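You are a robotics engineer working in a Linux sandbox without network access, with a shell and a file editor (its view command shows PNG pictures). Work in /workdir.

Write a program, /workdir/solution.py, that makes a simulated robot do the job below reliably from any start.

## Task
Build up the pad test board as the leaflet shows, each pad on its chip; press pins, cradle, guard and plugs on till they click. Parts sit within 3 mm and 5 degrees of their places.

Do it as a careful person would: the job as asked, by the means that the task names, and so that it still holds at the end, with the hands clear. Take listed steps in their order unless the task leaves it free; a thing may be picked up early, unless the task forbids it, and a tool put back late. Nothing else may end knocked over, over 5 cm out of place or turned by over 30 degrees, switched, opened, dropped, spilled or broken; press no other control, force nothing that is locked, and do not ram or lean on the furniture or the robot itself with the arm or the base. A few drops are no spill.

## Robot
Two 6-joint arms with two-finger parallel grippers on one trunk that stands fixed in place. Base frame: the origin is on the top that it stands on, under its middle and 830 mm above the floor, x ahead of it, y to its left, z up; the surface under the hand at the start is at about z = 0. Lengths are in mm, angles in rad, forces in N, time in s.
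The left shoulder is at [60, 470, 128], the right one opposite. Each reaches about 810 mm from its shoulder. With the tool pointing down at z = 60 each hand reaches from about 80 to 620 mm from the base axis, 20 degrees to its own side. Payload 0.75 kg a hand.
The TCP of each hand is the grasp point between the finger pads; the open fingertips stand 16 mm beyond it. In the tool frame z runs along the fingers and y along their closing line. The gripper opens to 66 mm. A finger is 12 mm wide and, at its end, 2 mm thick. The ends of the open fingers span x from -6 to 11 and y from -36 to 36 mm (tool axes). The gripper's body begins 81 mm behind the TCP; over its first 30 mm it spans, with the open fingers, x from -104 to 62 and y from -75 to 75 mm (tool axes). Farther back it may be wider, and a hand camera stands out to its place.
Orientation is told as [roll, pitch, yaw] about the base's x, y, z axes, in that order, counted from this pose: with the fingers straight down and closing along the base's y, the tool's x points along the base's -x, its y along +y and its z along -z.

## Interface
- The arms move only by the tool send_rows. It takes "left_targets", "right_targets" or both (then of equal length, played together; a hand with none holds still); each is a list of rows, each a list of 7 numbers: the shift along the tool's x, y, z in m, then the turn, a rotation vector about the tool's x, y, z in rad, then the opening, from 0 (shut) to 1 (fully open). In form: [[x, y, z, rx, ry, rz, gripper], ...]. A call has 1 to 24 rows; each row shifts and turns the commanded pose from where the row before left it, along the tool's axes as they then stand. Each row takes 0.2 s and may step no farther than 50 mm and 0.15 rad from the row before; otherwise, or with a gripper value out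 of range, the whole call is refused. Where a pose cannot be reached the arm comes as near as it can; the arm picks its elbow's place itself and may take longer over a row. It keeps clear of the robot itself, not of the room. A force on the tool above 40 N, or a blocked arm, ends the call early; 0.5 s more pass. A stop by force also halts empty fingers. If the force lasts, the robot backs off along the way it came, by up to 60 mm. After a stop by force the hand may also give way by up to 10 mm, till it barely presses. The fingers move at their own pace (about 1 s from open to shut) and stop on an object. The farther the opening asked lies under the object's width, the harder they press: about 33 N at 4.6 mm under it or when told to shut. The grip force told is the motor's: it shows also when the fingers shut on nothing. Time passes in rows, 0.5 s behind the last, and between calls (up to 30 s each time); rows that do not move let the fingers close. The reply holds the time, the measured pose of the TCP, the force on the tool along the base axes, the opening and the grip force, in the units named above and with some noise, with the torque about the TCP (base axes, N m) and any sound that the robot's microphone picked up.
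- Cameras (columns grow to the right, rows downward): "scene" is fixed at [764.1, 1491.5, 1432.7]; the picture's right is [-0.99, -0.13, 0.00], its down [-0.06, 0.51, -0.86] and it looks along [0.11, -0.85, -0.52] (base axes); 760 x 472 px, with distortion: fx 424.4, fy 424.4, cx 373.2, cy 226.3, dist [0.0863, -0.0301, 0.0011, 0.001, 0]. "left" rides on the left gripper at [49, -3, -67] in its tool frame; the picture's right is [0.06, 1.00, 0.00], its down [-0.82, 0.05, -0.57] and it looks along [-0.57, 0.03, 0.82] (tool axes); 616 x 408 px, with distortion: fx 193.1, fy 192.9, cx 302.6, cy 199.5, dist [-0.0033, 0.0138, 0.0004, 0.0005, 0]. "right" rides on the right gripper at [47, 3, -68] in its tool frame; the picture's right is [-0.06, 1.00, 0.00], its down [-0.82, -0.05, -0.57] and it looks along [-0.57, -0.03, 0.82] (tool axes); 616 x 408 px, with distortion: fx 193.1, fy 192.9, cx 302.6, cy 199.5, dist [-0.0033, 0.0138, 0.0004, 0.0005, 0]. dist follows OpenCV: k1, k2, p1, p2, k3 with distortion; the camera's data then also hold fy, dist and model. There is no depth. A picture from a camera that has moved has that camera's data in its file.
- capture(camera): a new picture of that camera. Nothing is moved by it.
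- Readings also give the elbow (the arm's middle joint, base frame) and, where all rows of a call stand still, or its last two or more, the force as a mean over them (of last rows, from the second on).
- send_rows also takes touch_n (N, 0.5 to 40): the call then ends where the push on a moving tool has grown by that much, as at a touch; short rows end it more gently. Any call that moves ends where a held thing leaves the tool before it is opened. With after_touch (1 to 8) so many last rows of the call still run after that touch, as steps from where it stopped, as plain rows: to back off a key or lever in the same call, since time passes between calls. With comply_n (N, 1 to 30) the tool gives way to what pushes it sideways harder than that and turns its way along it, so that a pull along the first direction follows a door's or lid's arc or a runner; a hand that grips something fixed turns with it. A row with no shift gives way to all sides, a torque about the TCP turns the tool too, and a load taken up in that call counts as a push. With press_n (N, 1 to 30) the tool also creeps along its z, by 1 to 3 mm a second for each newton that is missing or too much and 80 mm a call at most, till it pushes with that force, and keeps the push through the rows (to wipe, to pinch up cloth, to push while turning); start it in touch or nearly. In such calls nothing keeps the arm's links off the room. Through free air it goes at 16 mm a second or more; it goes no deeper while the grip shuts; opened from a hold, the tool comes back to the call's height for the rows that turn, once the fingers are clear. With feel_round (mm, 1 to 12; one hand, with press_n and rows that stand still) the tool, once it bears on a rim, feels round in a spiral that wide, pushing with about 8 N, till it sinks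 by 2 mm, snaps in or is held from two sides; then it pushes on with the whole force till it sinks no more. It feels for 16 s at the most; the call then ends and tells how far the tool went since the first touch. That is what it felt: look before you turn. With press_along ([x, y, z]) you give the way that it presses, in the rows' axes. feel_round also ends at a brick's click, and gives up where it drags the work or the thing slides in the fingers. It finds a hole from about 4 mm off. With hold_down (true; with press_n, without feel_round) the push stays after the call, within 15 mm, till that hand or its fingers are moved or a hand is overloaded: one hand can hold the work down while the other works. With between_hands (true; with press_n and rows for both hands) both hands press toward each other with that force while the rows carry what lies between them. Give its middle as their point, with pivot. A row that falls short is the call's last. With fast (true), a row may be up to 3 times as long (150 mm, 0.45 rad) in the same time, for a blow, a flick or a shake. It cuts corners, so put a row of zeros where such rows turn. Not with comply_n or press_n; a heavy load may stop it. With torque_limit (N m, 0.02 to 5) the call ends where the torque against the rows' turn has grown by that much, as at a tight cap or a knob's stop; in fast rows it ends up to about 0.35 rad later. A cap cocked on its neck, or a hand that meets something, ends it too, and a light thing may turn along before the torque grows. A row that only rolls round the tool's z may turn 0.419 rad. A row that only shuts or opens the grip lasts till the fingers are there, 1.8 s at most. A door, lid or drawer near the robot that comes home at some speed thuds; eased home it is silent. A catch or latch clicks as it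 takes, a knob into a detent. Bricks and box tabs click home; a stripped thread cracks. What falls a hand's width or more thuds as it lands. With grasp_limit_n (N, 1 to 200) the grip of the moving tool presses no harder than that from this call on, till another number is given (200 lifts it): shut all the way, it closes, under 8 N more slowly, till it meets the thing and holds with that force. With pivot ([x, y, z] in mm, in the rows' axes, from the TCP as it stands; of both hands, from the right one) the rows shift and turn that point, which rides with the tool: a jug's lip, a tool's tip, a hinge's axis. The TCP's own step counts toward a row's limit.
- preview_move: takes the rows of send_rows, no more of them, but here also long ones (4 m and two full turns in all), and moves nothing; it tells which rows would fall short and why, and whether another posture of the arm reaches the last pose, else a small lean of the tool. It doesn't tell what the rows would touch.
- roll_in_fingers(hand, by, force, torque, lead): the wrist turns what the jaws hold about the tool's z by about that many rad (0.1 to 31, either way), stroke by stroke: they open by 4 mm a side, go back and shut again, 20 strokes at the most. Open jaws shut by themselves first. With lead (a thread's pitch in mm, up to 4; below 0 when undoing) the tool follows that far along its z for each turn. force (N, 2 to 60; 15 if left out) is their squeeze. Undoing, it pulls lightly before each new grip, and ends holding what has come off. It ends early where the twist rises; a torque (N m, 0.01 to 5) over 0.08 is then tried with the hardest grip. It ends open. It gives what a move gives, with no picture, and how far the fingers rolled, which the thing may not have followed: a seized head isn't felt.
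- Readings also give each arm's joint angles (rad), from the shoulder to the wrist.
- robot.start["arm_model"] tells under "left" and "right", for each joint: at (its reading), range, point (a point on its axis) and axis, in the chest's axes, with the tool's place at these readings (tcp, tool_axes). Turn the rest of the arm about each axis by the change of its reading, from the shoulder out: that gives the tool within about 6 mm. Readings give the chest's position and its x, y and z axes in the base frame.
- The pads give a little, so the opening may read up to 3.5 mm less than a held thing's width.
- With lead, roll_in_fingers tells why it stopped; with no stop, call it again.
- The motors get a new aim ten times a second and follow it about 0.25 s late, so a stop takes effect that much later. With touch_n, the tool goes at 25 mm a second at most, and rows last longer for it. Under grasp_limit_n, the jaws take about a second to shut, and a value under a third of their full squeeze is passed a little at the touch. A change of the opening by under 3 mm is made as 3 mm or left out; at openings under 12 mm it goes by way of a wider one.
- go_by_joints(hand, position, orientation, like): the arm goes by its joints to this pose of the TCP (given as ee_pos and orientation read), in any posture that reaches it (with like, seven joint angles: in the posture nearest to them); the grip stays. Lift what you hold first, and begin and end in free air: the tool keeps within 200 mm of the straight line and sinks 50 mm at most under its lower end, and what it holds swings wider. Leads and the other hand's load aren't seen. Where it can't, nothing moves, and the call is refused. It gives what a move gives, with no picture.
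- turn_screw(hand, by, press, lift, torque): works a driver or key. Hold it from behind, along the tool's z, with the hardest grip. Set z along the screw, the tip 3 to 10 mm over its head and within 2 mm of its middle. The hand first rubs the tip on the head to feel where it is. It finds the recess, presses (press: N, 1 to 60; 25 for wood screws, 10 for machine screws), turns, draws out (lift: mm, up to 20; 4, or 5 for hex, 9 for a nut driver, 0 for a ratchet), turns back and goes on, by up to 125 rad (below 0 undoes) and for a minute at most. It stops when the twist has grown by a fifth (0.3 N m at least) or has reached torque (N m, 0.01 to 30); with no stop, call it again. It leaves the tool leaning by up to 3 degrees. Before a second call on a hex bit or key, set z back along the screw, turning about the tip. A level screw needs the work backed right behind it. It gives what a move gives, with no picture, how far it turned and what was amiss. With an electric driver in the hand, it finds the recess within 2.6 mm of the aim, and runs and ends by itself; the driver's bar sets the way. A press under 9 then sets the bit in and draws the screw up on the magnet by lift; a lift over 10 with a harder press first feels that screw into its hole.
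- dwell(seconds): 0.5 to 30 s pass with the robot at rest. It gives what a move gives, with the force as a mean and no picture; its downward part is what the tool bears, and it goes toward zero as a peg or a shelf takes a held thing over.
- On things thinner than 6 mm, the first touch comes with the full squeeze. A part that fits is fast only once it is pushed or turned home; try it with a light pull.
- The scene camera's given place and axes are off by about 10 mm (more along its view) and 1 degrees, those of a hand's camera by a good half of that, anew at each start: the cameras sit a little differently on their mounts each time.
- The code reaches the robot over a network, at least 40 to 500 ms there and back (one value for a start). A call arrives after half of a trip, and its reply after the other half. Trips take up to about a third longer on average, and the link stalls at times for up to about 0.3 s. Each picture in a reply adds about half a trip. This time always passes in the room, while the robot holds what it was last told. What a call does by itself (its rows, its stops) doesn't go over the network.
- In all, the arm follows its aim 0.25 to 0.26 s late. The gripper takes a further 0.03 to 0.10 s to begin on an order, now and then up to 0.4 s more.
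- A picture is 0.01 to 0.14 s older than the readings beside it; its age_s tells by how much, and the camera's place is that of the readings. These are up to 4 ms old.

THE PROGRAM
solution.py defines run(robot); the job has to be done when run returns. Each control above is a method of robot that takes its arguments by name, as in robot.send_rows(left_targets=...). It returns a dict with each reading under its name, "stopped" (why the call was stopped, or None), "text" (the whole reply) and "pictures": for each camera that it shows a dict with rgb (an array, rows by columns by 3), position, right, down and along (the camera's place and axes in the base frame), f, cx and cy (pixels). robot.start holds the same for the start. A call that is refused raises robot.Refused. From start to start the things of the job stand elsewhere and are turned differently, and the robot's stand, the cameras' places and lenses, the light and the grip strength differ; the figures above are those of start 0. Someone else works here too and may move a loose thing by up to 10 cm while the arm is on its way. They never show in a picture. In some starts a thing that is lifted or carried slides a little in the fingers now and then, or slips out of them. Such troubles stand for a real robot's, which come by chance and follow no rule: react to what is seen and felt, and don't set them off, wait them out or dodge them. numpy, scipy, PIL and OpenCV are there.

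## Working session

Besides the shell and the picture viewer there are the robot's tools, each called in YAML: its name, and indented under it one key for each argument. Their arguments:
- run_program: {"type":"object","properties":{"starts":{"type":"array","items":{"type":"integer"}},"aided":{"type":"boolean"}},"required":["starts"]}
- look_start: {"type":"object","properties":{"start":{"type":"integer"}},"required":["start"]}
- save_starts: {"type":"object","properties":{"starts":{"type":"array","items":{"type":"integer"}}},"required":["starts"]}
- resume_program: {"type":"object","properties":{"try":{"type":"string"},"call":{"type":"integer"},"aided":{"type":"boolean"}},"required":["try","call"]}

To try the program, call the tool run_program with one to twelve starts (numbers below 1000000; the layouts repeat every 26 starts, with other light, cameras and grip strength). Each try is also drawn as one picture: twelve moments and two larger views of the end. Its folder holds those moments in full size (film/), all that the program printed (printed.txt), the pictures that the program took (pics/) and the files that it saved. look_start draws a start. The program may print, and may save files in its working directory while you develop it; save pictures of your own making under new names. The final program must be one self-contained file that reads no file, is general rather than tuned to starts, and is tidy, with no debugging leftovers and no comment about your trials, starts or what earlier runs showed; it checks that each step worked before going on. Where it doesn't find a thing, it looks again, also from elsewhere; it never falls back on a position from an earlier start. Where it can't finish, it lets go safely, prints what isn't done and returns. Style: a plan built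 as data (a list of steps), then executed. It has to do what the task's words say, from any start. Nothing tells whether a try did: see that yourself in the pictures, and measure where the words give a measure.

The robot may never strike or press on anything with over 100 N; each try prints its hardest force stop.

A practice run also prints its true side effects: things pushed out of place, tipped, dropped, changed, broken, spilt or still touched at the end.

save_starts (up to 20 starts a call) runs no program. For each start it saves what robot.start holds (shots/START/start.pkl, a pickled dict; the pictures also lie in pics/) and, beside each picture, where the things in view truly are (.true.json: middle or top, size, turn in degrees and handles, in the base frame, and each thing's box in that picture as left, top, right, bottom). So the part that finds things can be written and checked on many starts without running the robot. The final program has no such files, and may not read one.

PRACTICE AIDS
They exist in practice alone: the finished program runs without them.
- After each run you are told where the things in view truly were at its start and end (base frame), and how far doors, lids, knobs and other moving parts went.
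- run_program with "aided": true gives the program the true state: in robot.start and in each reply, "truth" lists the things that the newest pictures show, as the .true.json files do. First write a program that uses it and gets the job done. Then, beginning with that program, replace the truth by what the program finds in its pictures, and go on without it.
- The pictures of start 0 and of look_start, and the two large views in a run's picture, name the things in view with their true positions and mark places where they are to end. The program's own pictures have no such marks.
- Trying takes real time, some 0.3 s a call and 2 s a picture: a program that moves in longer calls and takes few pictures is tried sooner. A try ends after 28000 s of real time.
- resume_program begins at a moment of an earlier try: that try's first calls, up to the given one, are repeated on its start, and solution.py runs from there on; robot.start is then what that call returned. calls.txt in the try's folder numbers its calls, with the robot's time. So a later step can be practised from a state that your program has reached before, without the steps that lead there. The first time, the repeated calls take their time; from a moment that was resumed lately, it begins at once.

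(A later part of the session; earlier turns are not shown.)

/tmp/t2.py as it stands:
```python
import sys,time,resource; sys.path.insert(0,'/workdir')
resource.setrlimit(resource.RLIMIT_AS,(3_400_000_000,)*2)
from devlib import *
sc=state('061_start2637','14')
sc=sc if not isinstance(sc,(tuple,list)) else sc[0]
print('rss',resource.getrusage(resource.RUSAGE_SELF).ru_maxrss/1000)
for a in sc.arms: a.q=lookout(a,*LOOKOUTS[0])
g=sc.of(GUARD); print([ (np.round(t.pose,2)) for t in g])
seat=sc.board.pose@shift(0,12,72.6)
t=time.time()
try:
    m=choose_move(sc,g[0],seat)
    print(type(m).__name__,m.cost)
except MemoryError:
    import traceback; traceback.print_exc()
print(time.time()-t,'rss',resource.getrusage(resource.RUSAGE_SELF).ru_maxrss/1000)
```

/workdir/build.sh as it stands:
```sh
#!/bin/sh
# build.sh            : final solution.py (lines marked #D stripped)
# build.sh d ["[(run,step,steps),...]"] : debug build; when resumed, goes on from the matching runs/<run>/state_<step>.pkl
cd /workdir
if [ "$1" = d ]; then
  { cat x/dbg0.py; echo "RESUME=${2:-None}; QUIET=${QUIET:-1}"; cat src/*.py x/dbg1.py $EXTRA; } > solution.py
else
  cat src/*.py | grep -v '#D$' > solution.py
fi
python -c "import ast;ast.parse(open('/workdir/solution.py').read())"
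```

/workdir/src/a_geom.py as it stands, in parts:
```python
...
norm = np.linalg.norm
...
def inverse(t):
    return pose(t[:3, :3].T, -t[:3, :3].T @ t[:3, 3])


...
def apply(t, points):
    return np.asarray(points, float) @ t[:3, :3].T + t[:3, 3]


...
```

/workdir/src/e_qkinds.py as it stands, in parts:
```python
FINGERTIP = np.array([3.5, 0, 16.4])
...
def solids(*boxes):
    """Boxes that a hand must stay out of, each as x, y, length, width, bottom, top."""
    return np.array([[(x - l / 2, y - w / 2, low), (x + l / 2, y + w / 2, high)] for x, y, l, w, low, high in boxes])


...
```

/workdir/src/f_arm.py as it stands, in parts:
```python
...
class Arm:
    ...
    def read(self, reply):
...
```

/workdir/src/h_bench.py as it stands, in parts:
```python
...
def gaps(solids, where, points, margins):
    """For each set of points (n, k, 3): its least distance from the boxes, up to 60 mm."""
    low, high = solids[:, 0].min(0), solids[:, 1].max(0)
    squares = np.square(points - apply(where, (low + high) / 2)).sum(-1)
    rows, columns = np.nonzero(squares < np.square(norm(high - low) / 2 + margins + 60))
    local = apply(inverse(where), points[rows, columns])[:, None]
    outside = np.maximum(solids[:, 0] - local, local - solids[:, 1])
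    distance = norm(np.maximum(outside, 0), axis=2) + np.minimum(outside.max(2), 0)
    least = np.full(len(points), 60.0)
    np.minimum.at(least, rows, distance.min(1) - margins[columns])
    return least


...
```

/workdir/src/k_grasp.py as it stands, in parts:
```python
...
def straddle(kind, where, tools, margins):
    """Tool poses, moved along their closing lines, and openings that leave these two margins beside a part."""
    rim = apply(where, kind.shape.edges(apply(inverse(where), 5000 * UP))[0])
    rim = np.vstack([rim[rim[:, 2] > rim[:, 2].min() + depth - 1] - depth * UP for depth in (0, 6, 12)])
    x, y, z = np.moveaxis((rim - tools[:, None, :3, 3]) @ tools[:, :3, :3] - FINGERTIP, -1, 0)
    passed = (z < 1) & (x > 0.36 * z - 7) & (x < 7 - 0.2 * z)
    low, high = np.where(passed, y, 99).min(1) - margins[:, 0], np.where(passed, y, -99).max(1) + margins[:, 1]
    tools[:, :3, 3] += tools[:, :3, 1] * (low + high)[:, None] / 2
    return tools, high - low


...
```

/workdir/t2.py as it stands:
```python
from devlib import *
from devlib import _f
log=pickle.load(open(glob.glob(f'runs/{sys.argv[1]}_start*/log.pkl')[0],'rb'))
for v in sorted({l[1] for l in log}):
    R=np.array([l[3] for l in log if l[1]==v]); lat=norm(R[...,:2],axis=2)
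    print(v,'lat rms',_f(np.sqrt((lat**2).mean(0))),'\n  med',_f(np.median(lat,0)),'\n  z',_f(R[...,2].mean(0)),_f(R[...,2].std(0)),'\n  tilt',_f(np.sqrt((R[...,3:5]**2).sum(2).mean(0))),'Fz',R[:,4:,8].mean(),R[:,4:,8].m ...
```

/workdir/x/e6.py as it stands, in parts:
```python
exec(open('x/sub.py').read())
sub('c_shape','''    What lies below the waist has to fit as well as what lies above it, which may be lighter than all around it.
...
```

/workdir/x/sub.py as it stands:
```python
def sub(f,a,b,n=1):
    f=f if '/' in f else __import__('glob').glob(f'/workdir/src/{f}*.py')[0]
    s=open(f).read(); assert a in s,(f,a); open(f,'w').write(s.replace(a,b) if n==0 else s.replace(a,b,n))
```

```bash
cd /workdir && cat > /tmp/e3.py <<'EOF'
exec(open('x/sub.py').read())
sub('k_grasp','''    x, y, z = np.moveaxis((rim - tools[:, None, :3, 3]) @ tools[:, :3, :3] - FINGERTIP, -1, 0)
    passed = (z < 1) & (x > 0.36 * z - 7) & (x < 7 - 0.2 * z)
    low, high = np.where(passed, y, 99).min(1) - margins[:, 0], np.where(passed, y, -99).max(1) + margins[:, 1]
''','''    spans = []
    for some in np.array_split(tools, 12):
        x, y, z = np.moveaxis((rim - some[:, None, :3, 3]) @ some[:, :3, :3] - FINGERTIP, -1, 0)
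        passed = (z < 1) & (x > 0.36 * z - 7) & (x < 7 - 0.2 * z)
        spans.append(np.c_[np.where(passed, y, 99).min(1), np.where(passed, y, -99).max(1)])
    low, high = np.transpose(np.vstack(spans) + margins * (-1, 1))
''')
EOF
python /tmp/e3.py; ./build.sh d; python /tmp/t2.py; echo "import resource; print('MB',resource.getrusage(0).ru_maxrss//1000)" >> smoke.py;  (time KEEP=1 python smoke.py 050_start20 3 7 16) 2>&1 | egrep "setback|Error|MB|real|stock|Trace"; (time python smoke.py 050_start20) 2>&1 | egrep "setback|Error|MB|real|stock|Trace"; cat p1b.py | head -30
```

```text
rss 97.048
[array([[  0.59,  -0.79,   0.14, 712.88],
       [  0.81,   0.59,  -0.08, 213.01],
       [ -0.02,   0.16,   0.99,   5.32],
       [  0.  ,   0.  ,   0.  ,   1.  ]])]
Push 11.952795688579911
11.766341924667358 rss 126.896
stock 0.0008885860443115234 ['camera post', "robot's foot", "robot's foot", 'board', 'sign', 'leaflet', 'heat sink tray', 'fan tray', 'heat sink', 'cradle', 'guard', 'fan', 'fan', 'blue pad', 'yellow pad', 'pink pad', 'red plug', 'orange plug', 'pin', 'pin', 'pin', 'pin', 'white plug']
setback 3 the blue pad doesn't sit right
setback 7 the pin doesn't sit right
setback 16 the white plug isn't where it was
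MB 298
real	0m37.217s
stock 72.38415145874023 ['camera post', "robot's foot", "robot's foot", 'board', 'sign', 'leaflet', 'heat sink tray', 'fan tray', 'heat sink', 'cradle', 'guard', 'fan', 'fan', 'blue pad', 'yellow pad', 'pink pad', 'red plug', 'orange plug', 'pin', 'pin', 'pin']
MB 317
real	1m15.774s
from devlib import *
import time,sys
from multiprocessing import Pool
cv2.setNumThreads(1)
NM={BOARD:'pad test board',LEAFLET:'test board leaflet',SINK_TRAY:'heat sink board',FAN_TRAY:'fan board'}
def rep(d,sc):
    o=''
    for k in NM:
        th=sc.of(k); tr=true(d,NM[k])
        o+=f' {k.name[:2]}'+('-' if not th else '?' if not tr else f"{norm(th[0].pose[:2,3]-tr[0]['centre'][:2]):.0f}")
    return o+' signs '+str([t.pose[:2,3].astype(int).tolist() for t in sc.of(SIGN)])+' true '+str([list(map(int,t['centre'][:2])) for t in true(d,'table sign')])
def one(r):
    d,sc=scene(r); S=[s for s in d['shots'] if s.tag in('survey',)]
    sc.things+=[] ; sc.find_furniture(S); print(r[9:],rep(d,sc),flush=True)
if __name__=='__main__':
    Pool(2).map(one,ALL,1)
    for run in ('059_start2609','059_start2600','059_start2621'):
        sc=state(run,1); F=[f for f in run_pics(run) if not os.path.basename(f).startswith('000')]; last=file_at(run,128)
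        S=[pic_shot(sc,f) for f in F[:F.index(last)]]; S=[s for i,s in enumerate(S) if i not in(1,12)]
        sc.find_furniture(S); print(run,[(t.kind.name,t.pose[:2,3].astype(int).tolist()) for t in sc.things[3:]])
```

```bash
cd /workdir && KEEP=1 python -m cProfile -o /tmp/prof smoke.py 050_start20 3 7 16 >/dev/null 2>&1; python -c "
import pstats; pstats.Stats('/tmp/prof').sort_stats('tottime').print_stats(14)" | tail -22 | cut -c1-150; head -12 src/a_geom.py; env | grep -i thread
```

```text
         7751503 function calls (7732505 primitive calls) in 38.966 seconds

   Ordered by: internal time
   List reduced from 2996 to 14 due to restriction <14>

   ncalls  tottime  percall  cumtime  percall filename:lineno(function)
   489973   16.187    0.000   16.187    0.000 {method 'reduce' of 'numpy.ufunc' objects}
    27458    6.138    0.000   21.294    0.001 SRC:1064(gaps)
    37870    2.125    0.000    3.950    0.000 SRC:276(hides)
   149174    1.385    0.000    1.410    0.000 SRC:78(apply)
    27505    1.095    0.000    1.095    0.000 {method 'nonzero' of 'numpy.ndarray' objects}
      426    1.093    0.003    3.869    0.009 SRC:443(seek)
 1219/483    0.815    0.001   25.443    0.053 SRC:1110(room)
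       84    0.521    0.006    0.619    0.007 SRC:1713(straddle)
     1244    0.499    0.000    2.299    0.002 SRC:1098(level)
       57    0.363    0.006    0.363    0.006 {imread}
    11295    0.298    0.000    0.453    0.000 SRC:365(pixels)
    77923    0.262    0.000    0.528    0.000 SRC:66(inverse)


import copy
import itertools
from collections import namedtuple

import cv2
import numpy as np
from scipy import ndimage
from scipy.optimize import least_squares
from scipy.spatial import Delaunay
from scipy.spatial.transform import Rotation

# ---------------------------------------------------------------- geometry
```

```bash
cd /workdir && cat > /tmp/e4.py <<'EOF'
exec(open('x/sub.py').read())
sub('h_bench','''    squares = np.square(points - apply(where, (low + high) / 2)).sum(-1)
    rows, columns = np.nonzero(squares < np.square(norm(high - low) / 2 + margins + 60))
    local = apply(inverse(where), points[rows, columns])[:, None]
    outside = np.maximum(solids[:, 0] - local, local - solids[:, 1])
    distance = norm(np.maximum(outside, 0), axis=2) + np.minimum(outside.max(2), 0)
    least = np.full(len(points), 60.0)
    np.minimum.at(least, rows, distance.min(1) - margins[columns])
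    return least
''','''    squares = np.square(points - apply(where, (low + high) / 2)) @ np.ones(3)
    rows, columns = np.nonzero(squares < np.square(norm(high - low) / 2 + margins + 60))
    local = np.ascontiguousarray(apply(inverse(where), points[rows, columns]).T)
    outside = np.maximum(solids[:, 0, :, None] - local, local - solids[:, 1, :, None])
    distance = norm(np.maximum(outside, 0), axis=1) + np.minimum(outside.max(1), 0)
    least = np.full(len(points), 60.0)
    np.minimum.at(least, rows, distance.min(0) - margins[columns])
    return least
''')
EOF
python /tmp/e4.py; ./build.sh d; python /tmp/t2.py;  KEEP=1 python -m cProfile -o /tmp/prof smoke.py 050_start20 3 7 16 2>&1 | egrep "setback|Error|MB|real|Trace"; python -c "
import pstats; pstats.Stats('/tmp/prof').sort_stats('tottime').print_stats(8)" | tail -16 | cut -c1-150; sed -n 1,400p runs/061_start2613/printed.txt | awk '/== \[9\]/,/== \[10\]/' | cut -c1-170
```

```text
rss 97.08
[array([[  0.59,  -0.79,   0.14, 712.88],
       [  0.81,   0.59,  -0.08, 213.01],
       [ -0.02,   0.16,   0.99,   5.32],
       [  0.  ,   0.  ,   0.  ,   1.  ]])]
Push 11.952795688579911
8.45657992362976 rss 126.928
setback 3 the blue pad doesn't sit right
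setback 7 the pin doesn't sit right
setback 16 the white plug isn't where it was
MB 300
         7778961 function calls (7759963 primitive calls) in 26.146 seconds

   Ordered by: internal time
   List reduced from 2996 to 8 due to restriction <8>

   ncalls  tottime  percall  cumtime  percall filename:lineno(function)
    27458    5.563    0.000    8.448    0.000 SRC:1064(gaps)
   462515    3.960    0.000    3.960    0.000 {method 'reduce' of 'numpy.ufunc' objects}
    37870    2.160    0.000    4.015    0.000 SRC:276(hides)
   149174    1.370    0.000    1.395    0.000 SRC:78(apply)
      426    1.102    0.003    3.900    0.009 SRC:443(seek)
    27505    1.096    0.000    1.096    0.000 {method 'nonzero' of 'numpy.ndarray' objects}
 1219/483    0.782    0.001   12.534    0.026 SRC:1110(room)


== [9] press the third pin in call 722 t=1304
  #724 move pin Move right 4.43 False
  #732 approach pin [0.7 0.01 0]
  #732 then Move 6.31 True
  #739 at -0.01 [-0.04 0.15 -0.03] 45.12 19 [-1.5 0.4 -0.1]
  #740 shut 12.60
  #746 held 0.80 0.81 94 [-0.24 0.51 -0.03 0.39 0.23 0] [-0.3 0.51 -0.04 0.38 0.24 -0]
  #746   taken  [-0.08 0.42 -0.09 0.39 0.23 0]
  #749 held 0.85 0.85 188 [-0.57 0.52 -0.11 0.46 1.17 0] [-0.07 0.49 0.25 0.43 -2.33 0]
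  #749   taken  [-0.18 0.42 -0.25 0.46 1.17 0]
  #749 board 0.68 994 [0.07 -0.82 -0.19 -0.26 -0.01 -0.09]
  #753 over [-0.47 -0.72 -0.96]
  #766 over [-0.06 -0.23 -0.26]
  #775 in [0 0] 5.38 [0.08 -0 5.38]
  #789 STOPPED right stopped in row 2 (right hand): the force on the tool passed its limit at 40 N (the readings are from after the stop); the commanded pose is  [-1.1 -7
  #789 pushed 2.86 0 [-1.1 -7.2 -0.2] [0.04 -0.14 2.86]
  #802 STOPPED right stopped in row 2 (right hand): the force on the tool passed its limit at 40 N (the readings are from after the stop); the commanded pose is  [-0.3 -4
  #802 pushed 2.20 0 [-0.3 -4.2 0] [-0.36 -0.34 2.2]
  #813 STOPPED right stopped in row 2 (right hand): the force on the tool passed its limit at 40 N (the readings are from after the stop); the commanded pose is  [-0.7 -4
  #813 pushed 2.38 0 [-0.7 -4.8 -0.3] [-0.05 -0.14 2.38]
  #822 board 0.69 408 [0.6 0.88 0.55 0.18 -0.06 0.53]
  #822 mounted 0.61 0.85 87 [-1.74 1.14 4.14 2.26 -0.13 -0]
  #846 TEXT right heard: snap
  #846 pushed 0.70 1 [2.2 3.8 9.5] [-0.42 -0.36 0.7]
  #848 ok 126s cpu 6s
== [10] press the fourth pin in call 848 t=1470
```

```bash
cd /workdir && awk '/== \[16\]/,/== \[17\]/' runs/061_start2613/printed.txt | cut -c1-170
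```

```text
== [16] press the white plug in call 1278 t=2071
  #1280 move white plug Move right 9.52 False
  #1289 approach white plug [0.34 0 0 0]
  #1295 approach white plug [0.26 0 0 0]
  #1295   refit 0.23 [-1.07 4.23 1.26]
  #1296 then Push 8.54 False
  #1303 at 0.78 [-0.45 0.56 -0.63] 14.78 0 [0.6 1.4 3.6]
  #1317 nudged [1.06 0.4 4.11] [12 11 -3.1]
  #1320 move white plug Move right 4.42 False
  #1329 approach white plug [0.17 0 0 0]
  #1335 approach white plug [0.39 0.25 0 0]
  #1335   refit 0.32 [-1.96 -2.62 -0.97]
  #1336 then Push 6.48 False
  #1344 at 0.11 [-0.32 0.4 0.01] 24.71 0 [2.4 3.4 1.8]
  #1353 nudged [0.77 1.89 1.48] [5.4 8.5 -0.9]
  #1356 move white plug Move right 3.70 False
  #1365 approach white plug [0.2 0.12 0 0]
  #1371 approach white plug [0.35 0 0 0]
  #1371   refit 0.36 [-0.59 0.1 -0.72]
  #1372 then Push 7.46 False
  #1378 at 0.25 [0.58 0.13 -0.21] 12.70 0 [5.7 4.9 2.2]
  #1387 nudged [2.02 1.53 3.85] [12 11 -2.1]
  #1390 move white plug Move right 3.52 False
  #1399 approach white plug [0.43 0.15 0.1 0.07]
  #1405 approach white plug [0.17 0.16 0 0]
  #1405   refit 0.42 [3.61 1.8 -1.54]
  #1406 move white plug Move right 8.32 False
  #1413 approach white plug [0.46 0.21 0.05 0]
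  #1419 approach white plug [0.24 0.22 0.06 0]
  #1419   refit 0.40 [0.37 1.32 -5.48]
  #1420 move white plug Push right 8.75 False
  #1427 approach white plug [0.41 0.33 0 0]
  #1434 approach white plug [0.26 0 0 0]
  #1434   refit 0.34 [0.04 -0.04 -0.01]
  #1436 then Push 6.58 False
  #1445 at -0.31 [0.34 -0.46 0.13] 21.30 0 [-5.9 -6 -2.9]
  #1459 nudged [1.89 1.38 1.78] [8.7 9.1 -2.3]
  #1462 move white plug Move right 3.81 False
  #1471 approach white plug [0.37 0.36 0 0]
  #1477 approach white plug [0.38 0.18 0.16 0.02]
  #1477   refit 0.34 [1.41 3.26 -0.41]
  #1478 move white plug Move right 7.80 False
  #1485 approach white plug [0.32 0.29 0.11 0]
  #1491 approach white plug [0.37 0.27 0.02 0]
  #1491   refit 0.44 [3.65 1.54 0.83]
  #1492 then Move 11.72 False
  #1498 at 0.11 [-0.12 0.22 0.01] 29.01 22.58 [2.7 1.5 1.2]
  #1499 shut 0.00
press the white plug in: the white plug isn't between the fingers
  #1518 white plug [0.46 0.44 0.43 0.41 0.34]
  #1525  closer [376 -78 19] 0.40
  #1531  closer [330 -1.24 21] 0.46
  #1537  closer [365 -55 21] 0.33
  #1543  closer [337 -13 22] 0.50
  #1549  closer [284 -200 31] 0.11
  #1551 move white plug Push right 6.95 False
  #1559 approach white plug [0.47 0.47 0 0]
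  #1566 approach white plug [0.35 0.26 0.13 0]
  #1566   refit 0.47 [1.01 0.57 -0.88]
  #1568 move white plug Move right 11.25 False
  #1575 approach white plug [0 0 0 0]
  #1581 approach white plug [0 0 0 0]
  #1581   refit 0.47 [8.19 -0.6 -7.28]
press the white plug in: the white plug isn't where it was
  #1604 white plug [0.47 0.45 0.32 0.26 0.18]
  #1613  closer [488 54 4.36] 0.21
  #1620  closer [334 51 23] 0.00
  #1626  closer [451 224 7.36] 0.05
  #1632  closer [416 224 12] 0.11
  #1638  closer [487 40 3.68] 0.44
  #1640 move white plug Push left 20.38 False
  #1648 approach white plug [0.43 0.3 0.26 0]
  #1655 approach white plug [0.33 0.25 0.2 0.09]
  #1655   refit 0.45 [-0.09 0.95 2.5]
  #1656 move white plug Push left 10.43 False
  #1664 approach white plug [0.28 0.19 0 0]
  #1670 approach white plug [0.36 0.28 0.25 0]
  #1670   refit 0.19 [1.65 1.52 -2.6]
press the white plug in: the white plug isn't where it was
  #1687 white plug [0.56 0.45 0.4 0.39 0.39]
  #1696  closer [399 195 15] 0.74
  #1698 move white plug Move left 0.94 True
  #1706 approach white plug [0.66 0.04 0.01 0]
  #1706 then Move 0.86 True
  #1722 at 0.92 [0.84 0.65 -0.5] 40.07 24.60 [2.4 -6.3 1]
  #1723 shut 11.40
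  #1729 held 0.68 0.72 112 [-1.06 0.05 -1.41 -0.04 6.47 0] [-0.6 0.04 -0.46 0.05 -0.53 -0]
  #1729   taken  [-0.56 0.07 -1.62 -0.04 6.47 0]
  #1732 held 0.69 0.69 229 [-0.91 0.06 -1.39 -0.05 6.35 0] [-0.86 0.06 -1.4 -0.11 6.38 0.01]
  #1732   taken  [-0.51 0.07 -1.55 -0.05 6.35 0]
  #1732 board 0.23 1333 [0.42 -2.67 -1.97 -1.38 1.1 0.76]
press the white plug in: the board isn't where it was
  #1768 again board [0.28 0.65 0.33 0.45] 1420 [0.45 -25 -0 -0 -0 -12]
  #1768 again heat sink tray [0.81 0.81 0.33 0.23 0.29] 569 [-1.78 -0.31 -0 -0 0 -0.25]
  #1768 again fan tray [0.72 0.72 0.36 0.32] 774 [-0.64 0.28 -0 -0 0 0.02]
  #1778 move white plug Move left 0.89 True
  #1787 approach white plug [0.68 0]
  #1787 then Move 0.99 True
  #1803 at 2.10 [1.31 0.73 -1.65] 33.37 24.60 [1.5 -16 7.3]
  #1804 shut 11.70
  #1810 held 0.80 0.80 114 [-0.94 0.06 0.6 -0.08 -4.39 0] [-0.94 0.06 0.6 -0.08 -4.43 -0]
  #1810   taken  [-0.27 0.08 0.42 -0.08 -4.39 0]
  #1813 held 0.67 0.69 228 [-0.75 0.1 0.59 -0.06 -4.41 -0] [-0.76 0.09 0.6 -0.18 -4.58 -0]
  #1813   taken  [-0.23 0.11 0.45 -0.06 -4.41 -0]
  #1813 board 0.65 1317 [-1.91 -0.22 0.54 0.23 -0.03 0.24]
  #1819 over [-0.19 -0.38 0.32]
  #1823 over [-0.05 0.3 0.13]
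  #1830 in [0 0] 1.38 [0.38 0.52 1.38]
  #1836 TEXT left heard: snap
  #1836 pushed 0.08 1 [15 -9.7 19] [0.27 1.11 0.08]
  #1846 board 0.64 1615 [0.36 -0.33 0.11 -0.14 -0.11 0.06]
  #1846 mounted 0.63 1.00 258 [0.13 -0.21 -1.27 -0.49 0.7 -0]
  #1846 ok 1545s cpu 689s
== [17] press the orange plug in call 1846 t=3502
```

```bash
cd /workdir && awk '/== \[2\]/,/== \[3\]/' runs/061_start2613/printed.txt | cut -c1-170; for r in 2602 2748; do echo $r; awk '/== \[2\]/,/== \[3\]/' runs/061_start$r/printed.txt | cut -c1-120;  awk '/== \[15\]/,/== \[17\]/' runs/061_start$r/printed.txt | egrep -v "held|taken|over|board|pushed|TEXT" | cut -c1-120; done; cat src/e_qkinds.py | sed -n 1,129p
```

```text
== [2] find the parts call 195 t=428
  #298 heat sink [0.71]
  #298 cradle [0.79]
  #298 guard [0.9]
  #298 fan [0.73 0.7]
  #298 blue pad [0.81]
  #298 yellow pad [0.91]
  #298 pink pad [0.8]
  #298 red plug [0.7 0]
  #298 orange plug [0.72 0.23]
  #298 pin [0.76 0.59 0.53 0.46 0.36 0.34 0.33 0.3]
  #305  closer [286 -73 12] 0.69
  #311  closer [296 -204 13] 0.63
  #320  closer [184 9.08 4.12] 0.76
  #320 white plug [0.43 0.36 0.36 0.35 0.34]
  #327  closer [524 323 29] 0.24
  #336  closer [447 -97 19] 0.36
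  #342  closer [461 -89 19] 0.43
  #351  closer [342 65 18] 0.37
  #358  closer [531 348 8.52] 0.12
  #358 ok 310s cpu 77s
== [3] lay the blue pad on its chip call 358 t=765
2602
== [2] find the parts call 139 t=259
  #232 heat sink [0.86]
  #232 cradle [0.8]
  #232 guard [0.79]
  #232 fan [0.66 0.64]
  #232 blue pad [0.83]
  #232 yellow pad [0.92]
  #232 pink pad [0.83]
  #232 red plug [0.62 0.22 0.18 0.18 0.17]
  #239  closer [192 -330 15] 0.77
  #239 orange plug [0.61 0.23 0.19 0.17 0.17]
  #245  closer [68 -230 6.56] 0.48
  #252  closer [262 -278 15] 0.20
  #258  closer [343 -226 16] 0.20
  #258 pin [0.81 0.72 0.69 0.37 0.32 0.32 0.32 0.32]
  #266  closer [370 408 7.01] 0.72
  #272  closer [363 244 26] 0.22
  #278  closer [309 122 5.55] 0.32
  #285  closer [381 352 7.21] 0.27
  #291  closer [363 193 24] 0.29
  #291 white plug [0.41 0.35 0.35 0.35 0.33]
  #297  closer [302 84 20] 0.37
  #303  closer [185 170 15] 0.12
  #312  closer [265 -80 22] 0.31
  #321  closer [245 111 24] 0.35
  #327  closer [190 90 17] 0.33
  #327 ok 400s cpu 112s
== [3] lay the blue pad on its chip call 327 t=674
== [15] press the red plug in call 1124 t=1842
  #1126 move red plug Move right 1.33 True
  #1134 approach red plug [0.15 0.13 0.09 0.08]
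  #1140 approach red plug [0.19 0.05 0.04 0.01]
  #1140   refit 0.39 [0.01 0.49 -1.36]
press the red plug in: the red plug isn't where it was
  #1158 red plug [0.64 0.08]
  #1160 move red plug Move right 0.92 True
  #1168 approach red plug [0.61 0.16 0.09]
  #1168 then Move 0.98 True
  #1177 at 2.15 [1.56 0.18 -1.5] 40.05 24.60 [0.3 0.6 1.6]
  #1178 shut 11.60
  #1211 in [0 0] -0.27 [0.66 0.19 -0.27]
  #1228 mounted 0.63 0.38 133 [-1.17 1.08 -0.12 0.82 0.6 -0]
  #1228 ok 116s cpu 14s
== [16] press the white plug in call 1228 t=2001
  #1317 white plug [0.68 0.37 0.34 0.22 0.15]
  #1319 move white plug Move right 0.82 True
  #1327 approach white plug [0.71 0]
  #1327 then Move 0.86 True
  #1341 at 1.80 [2.44 -0.65 -0.05] 46.29 24.60 [0.6 -2.3 4.3]
  #1342 shut 11.60
  #1369 in [0 0] 0.09 [1.46 -0.1 0.09]
  #1384 mounted 0.66 1.00 244 [-1.79 0.82 0.05 -0.15 2.2 0]
  #1384 ok 358s cpu 51s
== [17] press the orange plug in call 1384 t=2294
2748
== [2] find the parts call 193 t=469
  #293 heat sink [0.52 0.49]
  #299  closer [171 -82 23] 0.67
  #299 cradle [0.71]
  #299 guard [0.7]
  #299 fan [0.57 0.57 0.18 0.06 0]
  #308  closer [513 223 17] 0.75
  #314  closer [542 312 18] 0.81
  #314 blue pad [0.79]
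  #314 yellow pad [0.87]
  #314 pink pad [0.77]
  #314 red plug [0.63 0.21]
  #314 orange plug [0.67 0]
  #314 pin [0.66 0.59 0.56 0.42 0.35 0.34 0.26 0.26]
  #323  closer [138 -182 14] 0.69
  #332  closer [225 53 11] 0.61
  #341  closer [255 -175 13] 0.57
  #350  closer [183 45 31] 0.31
  #359  closer [109 -32 29] 0.16
  #368  closer [221 50 11] 0.64
  #377  closer [254 -177 12] 0.58
  #377 white plug [0.4 0.38 0.37 0.35 0.34]
  #388  closer [-6.53 70 5.21] 0.00
  #397  closer [518 385 10] 0.18
  #406  closer [-19 60 13] 0.03
  #415  closer [507 374 11] 0.39
  #422  closer [251 135 19] 0.37
  #422 ok 393s cpu 89s
== [3] lay the blue pad on its chip call 422 t=1087
== [15] press the red plug in call 1405 t=2969
  #1407 move red plug Move left 4.66 False
  #1414 approach red plug [0.56 0.05]
  #1414 then Move 4.87 False
  #1421 at -0.02 [-0.32 -0.12 0.01] 1.19 18.60 [-12 0.8 -1.9]
  #1422 shut 11.60
  #1434 move red plug Move left 0.95 True
  #1443 approach red plug [0.56]
  #1443 then Move 0.94 True
  #1451 at 0.58 [0.74 0.01 -0.19] 34.86 24.60 [-1.1 -0.6 4]
  #1452 shut 11.60
  #1483 in [0 0] 1.66 [0.25 -0.45 1.66]
  #1497 mounted 0.53 0.38 344 [-0.72 0.45 0.7 0.48 0.24 0]
  #1497 ok 107s cpu 8s
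== [16] press the white plug in call 1497 t=3161
  #1594 white plug [0.56 0.4 0.39 0.39 0.38]
  #1605  closer [571 382 15] 0.45
  #1611  closer [423 33 26] 0.34
  #1618  closer [272 154 22] 0.35
  #1625  closer [482 351 11] 0.21
  #1632  closer [259 141 21] 0.27
  #1634 move white plug Move left 4.81 True
  #1642 approach white plug [0.7 0.02 0]
  #1642 then Move 4.00 True
  #1659 at 1.40 [1.28 -0.18 -0.86] 30.88 18.60 [-4.9 -1.3 -2]
  #1660 shut 11.60
  #1684 in [0 0] 0.30 [-1.58 -0.99 0.3]
  #1699 mounted 0.62 1.00 270 [0.95 -0 0.11 -0.1 -1.16 0]
  #1699 ok 272s cpu 40s
== [17] press the orange plug in call 1699 t=3647


FINGERTIP = np.array([3.5, 0, 16.4])
# A hold is the tool's pose in a part's frame, with its cost, and its further cost for mounting the part.
Hold = namedtuple("Hold", "pose cost final")


def solids(*boxes):
    """Boxes that a hand must stay out of, each as x, y, length, width, bottom, top."""
    return np.array([[(x - l / 2, y - w / 2, low), (x + l / 2, y + w / 2, high)] for x, y, l, w, low, high in boxes])


def box_holds(top, floors):
    """Ways to hold a block by its sides, the fingertips reaching down to one of the floors."""
    holds = []
    for rank, floor in enumerate(floors):
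        for tilt in np.array([0, 8, -8, 16, -16, 24, -24, 32, -32, 40, -40, 48, -48]) * DEG:
            rotation, middle = DOWNWARD @ turn("y", tilt)[:3, :3], (floor + top) / 2
            tip = middle * UP + rotation[:, 2] * (middle - floor - 4.9 * abs(np.sin(tilt))) / np.cos(tilt)
            holds.append(Hold(pose(rotation, tip - rotation @ FINGERTIP), 2 * tilt ** 2 + 0.5 * rank, 3 * tilt ** 2))
    return holds


def rod_holds(head):
    """Ways to hold a rod by its head, from along its axis to square to it and beyond.

    Only those that leave its tip on the camera's side are good for putting it in."""
    holds = []
    for tilt in (0, 15, 30, 40, 45, 50, 55, 60, 70, 83, 90, 97, 110, 120, 130):
        for signed in {tilt, -tilt}:
            rotation = DOWNWARD @ turn("y", signed * DEG)[:3, :3]
            tip = head * UP + rotation[:, 2] * (3.5 if tilt > 20 else 5)
            holds.append(Hold(pose(rotation, tip - rotation @ FINGERTIP), 0, 0 if signed <= 0 else np.inf))
    return holds


def presses(top):
    """Ways to set the fingertips on the middle of a part's top."""
    holds = []
    for tilt in np.arange(-40, 41, 10) * DEG:
        rotation = DOWNWARD @ turn("y", tilt)[:3, :3]
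        edge = FINGERTIP - (4 * np.sign(rotation[2, 0].round(3)), 0, 0)
        holds.append(Hold(pose(rotation, top * UP - rotation @ edge), 4 * tilt ** 2, 0))
    return holds


class Kind:
    """What all things of one sort share.

    levels are the heights of its plainest edges as it lies; paint is a word or a range of hues with their least
    saturation, which shows at its spots and not at its foils; turns tells how many turns about its upright leave it
    the same; flanks are the heights at which the sides of a rod show well."""

    def __init__(self, name, draw, size, bulk=None, levels=(), paint=None, turns=1, width=0, holds=()):
        self.name, self.size, self.levels, self.paint = name, np.array(size), levels, paint
        self.width, self.holds, self.middle, self.round = width, holds, size[2] / 2 * UP, turns > 4
        self.solids = solids(*(bulk or [(0, 0, size[0], size[1], 0, size[2])]))
        self.turns = np.array([turn("z", 2 * np.pi * k / turns) for k in range(turns)])
        girth = np.sqrt(max(size))
        self.shape, self.sketch = draw(girth / 5), draw(girth / 2.2)
        self.squeeze, self.holes, self.ground, self.flanks = 200, (), 8, ()
        self.rests, self.rise, self.spots, self.foils = [np.eye(4)], 0, [self.middle[None]], []
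        self.head = (size[2] - 8) * UP if self.round else self.middle
        self.skin = np.vstack([lattice(*((a, b, int((b - a) / girth) + 2) for a, b in box.T)) for box in self.solids[:9]])


def on_axis(*groups):
    return [np.outer(heights, UP) for heights in groups]


def pad_kind(name, thickness, paint):
    kind = Kind(name, lambda pitch: pad_shape(pitch, thickness), (24, 24, thickness),
                levels=[14], paint=paint, turns=4, width=24, holds=box_holds(thickness, [0.3 * thickness]))
    kind.rests, kind.rise, kind.squeeze = [np.eye(4), shift(z=8)], 2, 15
    return kind


def plug_kind(name, paint):
    kind = Kind(name, plug_shape, (13, 13, 32), [(0, 0, 12.6, 12.6, 10, 32), (0, 0, 3.8, 3.8, 0, 10)],
                levels=[6], paint=paint, turns=72, width=12.6, holds=rod_holds(23))
    kind.spots, kind.flanks = on_axis((13, 17), (25, 29)), [(2, 4, 6, 8), (12, 18, 24, 30)]
    kind.foils = [lattice((0, 0, 1), *spans) for spans in (
        [(-9, -9, 1), (14, 28, 3)], [(9, 9, 1), (14, 28, 3)], [(-3, 3, 2), (37, 39, 2)], [(-5, 5, 2), (3, 5, 2)])]
    kind.rests = [shift(z=6.4) @ turn("y", 90 * DEG) @ shift(z=-21), shift(z=32) @ turn("y", np.pi)]
    return kind


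BOARD = Kind("board", board_shape, (200, 116, 44), levels=[20], bulk=[
    (0, 0, 200, 116, 0, 19.6), (-36, 12, 26, 26, 0, 25.6), (0, 12, 26, 26, 0, 27.6), (36, 12, 26, 26, 0, 23.6),
    (-66, 12, 10, 46, 0, 31), (66, 12, 10, 46, 0, 31), (-74, 12, 6, 6, 0, 44), (74, 12, 6, 6, 0, 44),
    (-40, -39, 15, 15, 0, 31.7), (0, -39, 15, 15, 0, 31.7), (40, -39, 15, 15, 0, 31.7)])
SINK_TRAY = Kind("heat sink tray", lambda pitch: tray_shape(pitch, 230, 180, (-75, -25, 25, 75)), (230, 220, 26),
                 [(0, 88, 180, 22, 0, 26), *((x, -65, 20, 20, 0, 15) for x in (-65, 0, 65))],
                 levels=[6, 24])
FAN_TRAY = Kind("fan tray", lambda pitch: tray_shape(pitch, 260, 140, (-55, 0, 55)), (260, 220, 26),
                [(0, 88, 140, 22, 0, 26)], levels=[6, 24])
BOARD.ground = 19.6
SINK_TRAY.holes = [(x, 88, 11) for x in (-75, -25, 25, 75)]
FAN_TRAY.holes = [(x, 88, 16.3) for x in (-55, 0, 55)]
LEAFLET = Kind("leaflet", leaflet_shape, (420, 193, 265), levels=[6, 264], bulk=[(0, 0, 430, 203, 0, 10)] + [
    (0, 6.4 * step - 12, 430, 178 - 12.8 * step, 0, 22.2 * (step + 1)) for step in range(12)])
SIGN = Kind("sign", sign_shape, (200, 90, 110), [(0, 0, 220, 110, 0, 60), (0, 0, 220, 65, 0, 120)],
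            levels=[6, 110], paint=(20, 62, 0.4), turns=2)
POST = Kind("camera post", Shape, (100, 100, 800), [
    (0, 0, 96, 52, 0, 42), (0, 0, 52, 96, 0, 42), (0, 0, 80, 80, 0, 42), (0, 0, 66, 66, 0, 140), (-30, 0, 120, 60, 90, 800)])

FOOT = Kind("robot's foot", Shape, (260, 260, 14), [(0, 0, 270, 130, 0, 20), (0, 0, 130, 270, 0, 20), (0, 0, 220, 220, 0, 20)])

BLUE_PAD = pad_kind("blue pad", 6, (178, 225, 0.2))
PINK_PAD = pad_kind("pink pad", 4, (-55, 15, 0.12))
YELLOW_PAD = pad_kind("yellow pad", 8, (36, 66, 0.25))
SINK = Kind("heat sink", sink_shape, (164, 56, 30), [(0, 0, 164, 56, 0, 6), (0, 0, 90, 50, 0, 30)],
            levels=[6, 28], turns=2, width=50, holds=box_holds(30, [9, 16]))
PIN = Kind("pin", pin_shape, (14, 14, 42), [(0, 0, 13, 13, 30, 42), (0, 0, 9, 9, 15, 30), (0, 0, 3.6, 3.6, 0, 15)],
           levels=[6], paint="black", turns=72, width=13, holds=rod_holds(36))
PIN.rests = [shift(z=5.6) @ turn("y", 83 * DEG) @ shift(z=-26), shift(z=42) @ turn("y", np.pi)]
PIN.spots, PIN.foils = on_axis((5, 8, 11, 16), (33, 36, 39)), on_axis(range(19, 28))
PIN.flanks = [(3, 8, 12, 16), (31, 34, 38, 41)]
CRADLE = Kind("cradle", cradle_shape, (97, 57, 23),
              levels=[21], paint=(185, 230, 0.25), turns=2, width=57, holds=box_holds(23, [4, 11]))
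CRADLE.spots = [lattice((-45, 45, 3), (-25, 25, 2), (23, 23, 1))]
FAN = Kind("fan", fan_shape, (40, 40, 20), levels=[21], paint="black", turns=4, width=40, holds=box_holds(20, [10]))
FAN.spots, FAN.foils = ([lattice((-far, far, 2), (-far, far, 2), (20, 20, 1))] for far in (16, 3))
GUARD = Kind("guard", guard_shape, (92, 48, 15),
             levels=[14], turns=2, width=48, holds=box_holds(15, [3.5, 8.5]))
RED_PLUG = plug_kind("red plug", (-18, 10, 0.35))
WHITE_PLUG = plug_kind("white plug", "white")
ORANGE_PLUG = plug_kind("orange plug", (17, 62, 0.35))
PLUGS = RED_PLUG, WHITE_PLUG, ORANGE_PLUG
```

```bash
cd /workdir && cat p8.py | head -30 | cut -c1-220; cat src/i_rods.py; sed -n 62,110p devlib.py | cut -c1-240; grep -n "def board_shape" -A26 src/e_parts.py
```

```text
# dataset of rod candidates (comb shots of full runs + close views of the 018/019 data)
from devlib import *
from multiprocessing import Pool
import re
cv2.setNumThreads(1)
def stock_shots(run,sc):
    txt=open(f'runs/{run}/printed.txt').read(); a=int(re.search(r'== \[2\].* call (\d+)',txt)[1]); m=re.search(r'== \[3\].* call (\d+)',txt); b=int(m[1]) if m else 9999
    caps=[int(l.split()[0]) for l in open(f'runs/{run}/calls.txt') if l.split()[-1]=='capture']
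    P=[f for f in run_pics(run) if int(os.path.basename(f).split('_')[0])>0]; assert len(P)==len(caps),(len(P),len(caps))
    return [pic_shot(sc,f) for c,f in zip(caps,P) if a<c<=b]
def layout(n): return [r for r in ALL if int(r.split('start')[1])%26==n%26][0]
ZS=np.arange(-8,50,.6); XS=np.arange(-16,16.1,.8)
def strip(s,w):
    ax=w[:3,2]; c=apply(w,(0,0,20)); side=unit(np.cross(ax,s.camera[:3,3]-c)); X=apply(w,np.outer(ZS,UP))[:,None]+XS[None,:,None]*side
    px=s.project(X); return s.sample(s.smooth,px).astype(np.uint8),s.shows(px),norm(s.camera[:3,3]-c),abs(unit(s.camera[:3,3]-c)@ax)
def cands(sc,S,kind,point,reach,T,off,src):
    out=[]; R=reach+max(kind.size)/2+8
    plan=PlanView(sc.screen(S),point[:2]-R,point[:2]+R,1+max(kind.size)/120,sc)
    G=[g for _,g in plan.suggest(kind,sc.things,10,9,15)]+[w for w in sc.rack_places(kind) if norm(w[:2,3]-point[:2])<R]
    for g in G:
        f=sc.fit_part(S,kind,g); c=apply(f.pose,kind.middle); t=min(T,key=lambda t:norm(c-off(c)-t['centre']))
        out.append(dict(src=src,kind=kind.name,merit=sc.merit(S,kind,f),paint=paint_seen(S,kind,f.pose),score=f.score,count=f.count,pose=f.pose,err=c-off(c)-t['centre'],t=t,strips=[strip(s,f.pose) for s in S]))
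    return out
def comb_run(run):
    n=int(run.split('start')[1]); sc=state(run,'3' if os.path.exists(f'runs/{run}/state_3.pkl') else 'end'); truth=load(layout(n))['truth']
    S=stock_shots(run,sc); sc.calibrate(S,(3,)); out=[]
    big=[t for t in sc.things if t.kind.holds and not t.kind.round]; TC=np.array([t['centre'] for t in truth])
    E=np.array([t.centre-TC[norm(TC-t.centre,axis=1).argmin()] for t in big]); Cs=np.array([t.centre for t in big])
    def off(c): w=1/(norm(Cs-c,axis=1)+40)**3*(norm(E,axis=1)<12); return w@E/w.sum()
    sc.things=[t for t in sc.things if not t.kind.round]


# ---------------------------------------------------------------- lying rods

def is_lying(kind, where):
    return kind.round and abs(where[2, 2]) < 0.92


def leans(kind, where):
    return is_lying(kind, where) and abs(where[2, 2] - kind.rests[0][2, 2]) > 0.06


def radii(kind, heights):
    """A rod's radius at each of these heights."""
    low, high = kind.solids[:, 0], kind.solids[:, 1]
    heights = np.array(heights)[:, None]
    return ((heights >= low[:, 2]) * (heights <= high[:, 2]) * high[:, 0]).max(1)


def settled(bench, kind, ways):
    """The tips and axes of rods that have sunk onto the ground, be it level or stepped.

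    Each way holds x and y of the rod's centre of weight, its heading, and by how much the ground may lie higher
    and farther along the rod than it is thought to."""
    heights, balance = np.r_[0:kind.size[2]:3, kind.size[2]], 0.63 * kind.size[2]
    places, level = ways[:, :3] * (1, 1, 0), np.c_[np.cos(ways[:, 2]), np.sin(ways[:, 2]), 0 * ways[:, 2]]
    floor = bench.level(places[:, None] + level[:, None] * (heights - balance + ways[:, 4:])[..., None])
    floor, slopes = floor + radii(kind, heights), np.arange(-0.6, 0.45, 0.04)
    rises = np.array([(floor - (heights - balance) * slope).max(1) for slope in slopes])
    slope = slopes[rises.argmin(0), None]
    axes = level * np.sqrt(1 - slope ** 2) + slope * UP
    return places + np.outer(rises.min(0) + ways[:, 3], UP) - balance * axes, axes


class RodView:
    """A picture, made ready for trying very many poses of a rod that lies around a place."""

    def __init__(self, shot, kind, around):
        self.shot, self.kind, self.scale = shot, kind, shot.focal[0] / norm(shot.camera[:3, 3] - around)
        edges = edge_field(shot.smooth, 0.03) * shot.free[..., None]
        self.edges = cv2.GaussianBlur(np.float32(edges), (0, 0), 0.4 + 0.4 * self.scale)
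        self.paint = colour_match(kind.paint, shot.smooth)

    def marks(self, tips, axes):
        """How well each rod's flanks, its paint and, of a pin, the coils of its spring show."""
        def sample(image, heights, aside):
            return shot.sample(image, tip + np.c_[heights] * run + self.scale * np.c_[aside] * normal).mean(1)

        def lengthwise(heights, aside):
            return (sample(self.edges, heights, aside) * doubled[:, 0]).sum(1)

        kind, shot = self.kind, self.shot
        tip, top = (shot.project(tips + height * axes)[:, None] for height in (0, kind.size[2]))
        run = (top - tip) / kind.size[2]
        normal = unit(run[..., ::-1] * (-1, 1))
        doubled = np.stack([normal[..., 0] ** 2 - normal[..., 1] ** 2, 2 * normal.prod(2)], -1)
        edges = [np.maximum(lengthwise(np.array(heights), side * radii(kind, heights)), 0) + 0.1
                 for heights in kind.flanks for side in (-1, 1)]
        if kind is PIN:
            edges += 2 * [np.maximum(-lengthwise(np.arange(19, 30, 2), 0), 0) + 0.15]
        spots, foils = ([sample(self.paint, group[:, 2], group[:, 1]) for group in groups]
                        for groups in (kind.spots, kind.foils))
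        return np.prod(edges, 0) ** 0.25 * (0.3 + ramp(np.min(spots, 0) - np.mean(foils, 0), -0.3, 0.6))


def lying_rods(bench, shots, kind, around, reach):
    """The scores and poses of the rods that would best explain the pictures within reach of a place."""
    views, rng = [RodView(shot, kind, around) for shot in shots], bench.rng
    bounds = np.array((reach, reach, np.pi, 1.5, 5))
    ways = rng.uniform(-bounds, bounds, (int(min(24000, 3000 + 10 * reach ** 2)), 5)) + (*around[:2], 0, 0.3, 0)
    for share in (1, 0.4, 0):
        tips, axes = settled(bench, kind, ways)
        scores = sum(view.marks(tips, axes) for view in views)
        order = np.argsort(-scores)[:2000]
        cells = np.floor(np.c_[ways[order, :3], axes[order, 2]] / (5, 5, 0.4, 0.12))
        best = order[np.sort(np.unique(cells, axis=0, return_index=True)[1])[:100]]
        ways = np.tile(ways[best], (40, 1))
        ways[len(best):] += rng.normal(size=ways[len(best):].shape) * share * (1.5, 1.5, 0.1, 1, 2)
        ways[:, 3:] = np.clip(ways[:, 3:], (-3, -6), (3, 6))
    return [(scores[k], along(tips[k], axes[k])) for k in best[:50]]
    d['truth']=[t for t in d['truth'] if 'size' in t]; d['arms']=list(arms.values()); d['shots']=shots; d['robot']=r
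    return d
def true(d,name): return [t for t in d['truth'] if t['name']==name]
def ortho(s,W,z,half,res=1,grid=20):
    g=np.arange(-half,half,res); X=np.stack([*np.meshgrid(g,-g),np.full((len(g),)*2,z)],-1); px=s.project(apply(W,X))
    o=cv2.remap(s.rgb,px.astype(np.float32),None,cv2.INTER_CUBIC); o[~s.shows(px,0)]//=3
    if grid:
        for v in np.arange(-(half//grid)*grid,half,grid):
            p=int((v+half)/res); cv2.line(o,(p,0),(p,6),(255,255,0)); cv2.line(o,(0,p),(6,p),(255,255,0))
            if v%(2*grid)==0: cv2.putText(o,str(int(v)),(p-10,18),0,.35,(255,255,0)); cv2.putText(o,str(int(-v)),(8,p+4),0,.35,(255,255,0))
    return o
ALL=[os.path.basename(os.path.dirname(f)) for f in sorted(glob.glob('/workdir/runs/01[89]_*/data.pkl'),key=lambda f:int(f.split('start')[1].split('/')[0]))]
KINDS={k.name:k for k in list(globals().values()) if isinstance(k,Kind)}
def scene(r):
    d=load(r); things,cal=pickle.load(open('/workdir/v/big.pkl','rb'))[r]; sc=Scene(d['arms'])
    for a,(l,lens,lf) in zip(sc.arms,cal): a.link.__dict__.update(l); a.lens=lens; a.q=np.array([-0.09,-0.22,1.48,0,1.78,-0.35])
    for s in d['shots']: s.refresh()
    sc.things+=[Thing(KINDS[n],w) for n,w in things if n!='camera post']; sc.board=sc.of(BOARD)[0]; return d,sc
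import json
def state(run,tag='end'): return undump(f'/workdir/runs/{run}/state_{tag}.pkl')[0]
def run_pics(run): return sorted(glob.glob(f'/workdir/runs/{run}/pics/*_[lr]*.png'),key=lambda f:int(os.path.basename(f).split('_')[0]))
def pic_shot(sc,f,opening=66):
    p=json.load(open(f[:-3]+'json')); p['rgb']=cv2.imread(f)[...,::-1]; a=sc.arms['right' in os.path.basename(f)]; a.opening=opening
    a.q=a.told.solve(camera_pose(p)@inverse(a.mount))[0]; return Shot(p,a)
def why(sc,th,where=None,opening=None,n=3):
    k=th.kind; where=th.pose if where is None else where; lying=k.round and abs(where[2,2])<.95
    tools=upright(k,where)@(k.turns[::12] if lying else k.turns)@np.array([h.pose for h in k.holds])[:,None]
    names=['ground','robot']+[t.kind.name for t in sc.things if t is not th]
    for arm in sc.arms:
        q,r=arm.link.solve(tools); ok=within_reach(q,r)&(tools[...,2,2]<-.45); idx=np.argwhere(ok)
        if not len(idx): print('  ',arm.name,'out of reach',r.min().round()); continue
        room=sc.room(arm,q[ok],opening or k.width+6,[th]); room[:,0]+=2.5
        for i in np.argsort(-room.min(1))[:n]:
            print('  ',arm.name,'hold',idx[i],'lean',int(np.degrees(np.arccos(-tools[tuple(idx[i])][2,2]))),[(names[j],round(float(room[i,j]),1)) for j in np.argsort(room[i])[:3]])
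def planmap(sc,extra=(),pts=(),s=0.55):
    img=np.full((int(1300*s),int(1100*s),3),255,np.uint8); P=lambda p:np.rint(np.c_[(p[:,0]+150)*s,(650-p[:,1])*s]).astype(np.int32)
    for t in list(sc.things)+list(extra):
        B=list(t.kind.solids)+([np.array([-t.kind.size/2,t.kind.size/2])] if 'tray' in t.kind.name else [])
        for b in B: cv2.polylines(img,[cv2.convexHull(P(apply(t.pose,lattice(*((a,c,2) for a,c in b.T)))))],True,(255,0,0) if t in extra else (0,0,0))
    for p in pts: cv2.circle(img,tuple(P(np.array([p]))[0].tolist()),1,(0,160,0),-1)
    return img
def file_at(run,call):
    caps=[i+1 for i,l in enumerate([l for l in open(f'/workdir/runs/{run}/calls.txt') if l[0].isdigit() or l.strip()[:1].isdigit()]) if 'capture' in l]
    F=[f for f in run_pics(run) if not os.path.basename(f).startswith('000')]
    return F[max(sum(c<=call for c in caps)-1,0)]
15:def board_shape(pitch):
16-    shape = Shape(pitch).box(0, 0, 198.5, 114.3, 0, 17.7, "top").frame(0, 0, 180, 100, 19.6)
17-    for x, top in ((-36, 25.6), (0, 27.6), (36, 23.6)):
18-        shape.box(x, 12, 26, 26, 19.6, top, "top")
19-    for side in (-1, 1):
20-        for y in (-6, 30):
21-            shape.rod(side * 66, y, 10.5, 19.6, 31.1, "top sides").ring(side * 66, y, 4.2, 31.1)
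22-        shape.rod(side * 74, 12, 5.9, 19.6, 40, "sides")
23-    for x in (-40, 0, 40):
24-        shape.rod(x, -39, 16, 19.6, 31.7).ring(x, -39, 4.4, 31.7)
25-    return shape
26-
27-
28-def pad_shape(pitch, thickness):
29-    return Shape(pitch).box(0, 0, 23.8, 23.8, 0.1, thickness - 0.1)
30-
31-
32-def sink_shape(pitch):
33-    shape = Shape(pitch).box(0, 0, 163.6, 55.6, 0, 6, "top foot")
34-    for side in (-1, 1):
35-        shape.ring(side * 74, 0, 6.8, 6).ring(side * 66, -18, 5.2, 6).ring(side * 66, 18, 5.2, 6)
36-        shape.box(0, side * 24, 89.6, 2.1, 6, 30, "top corners")
37-    shape.landmarks = len(shape.points)
38-    for y in range(-18, 19, 6):
39-        shape.box(0, y, 89.6, 2.1, 6, 30, "top")
40-    return shape
41-
```

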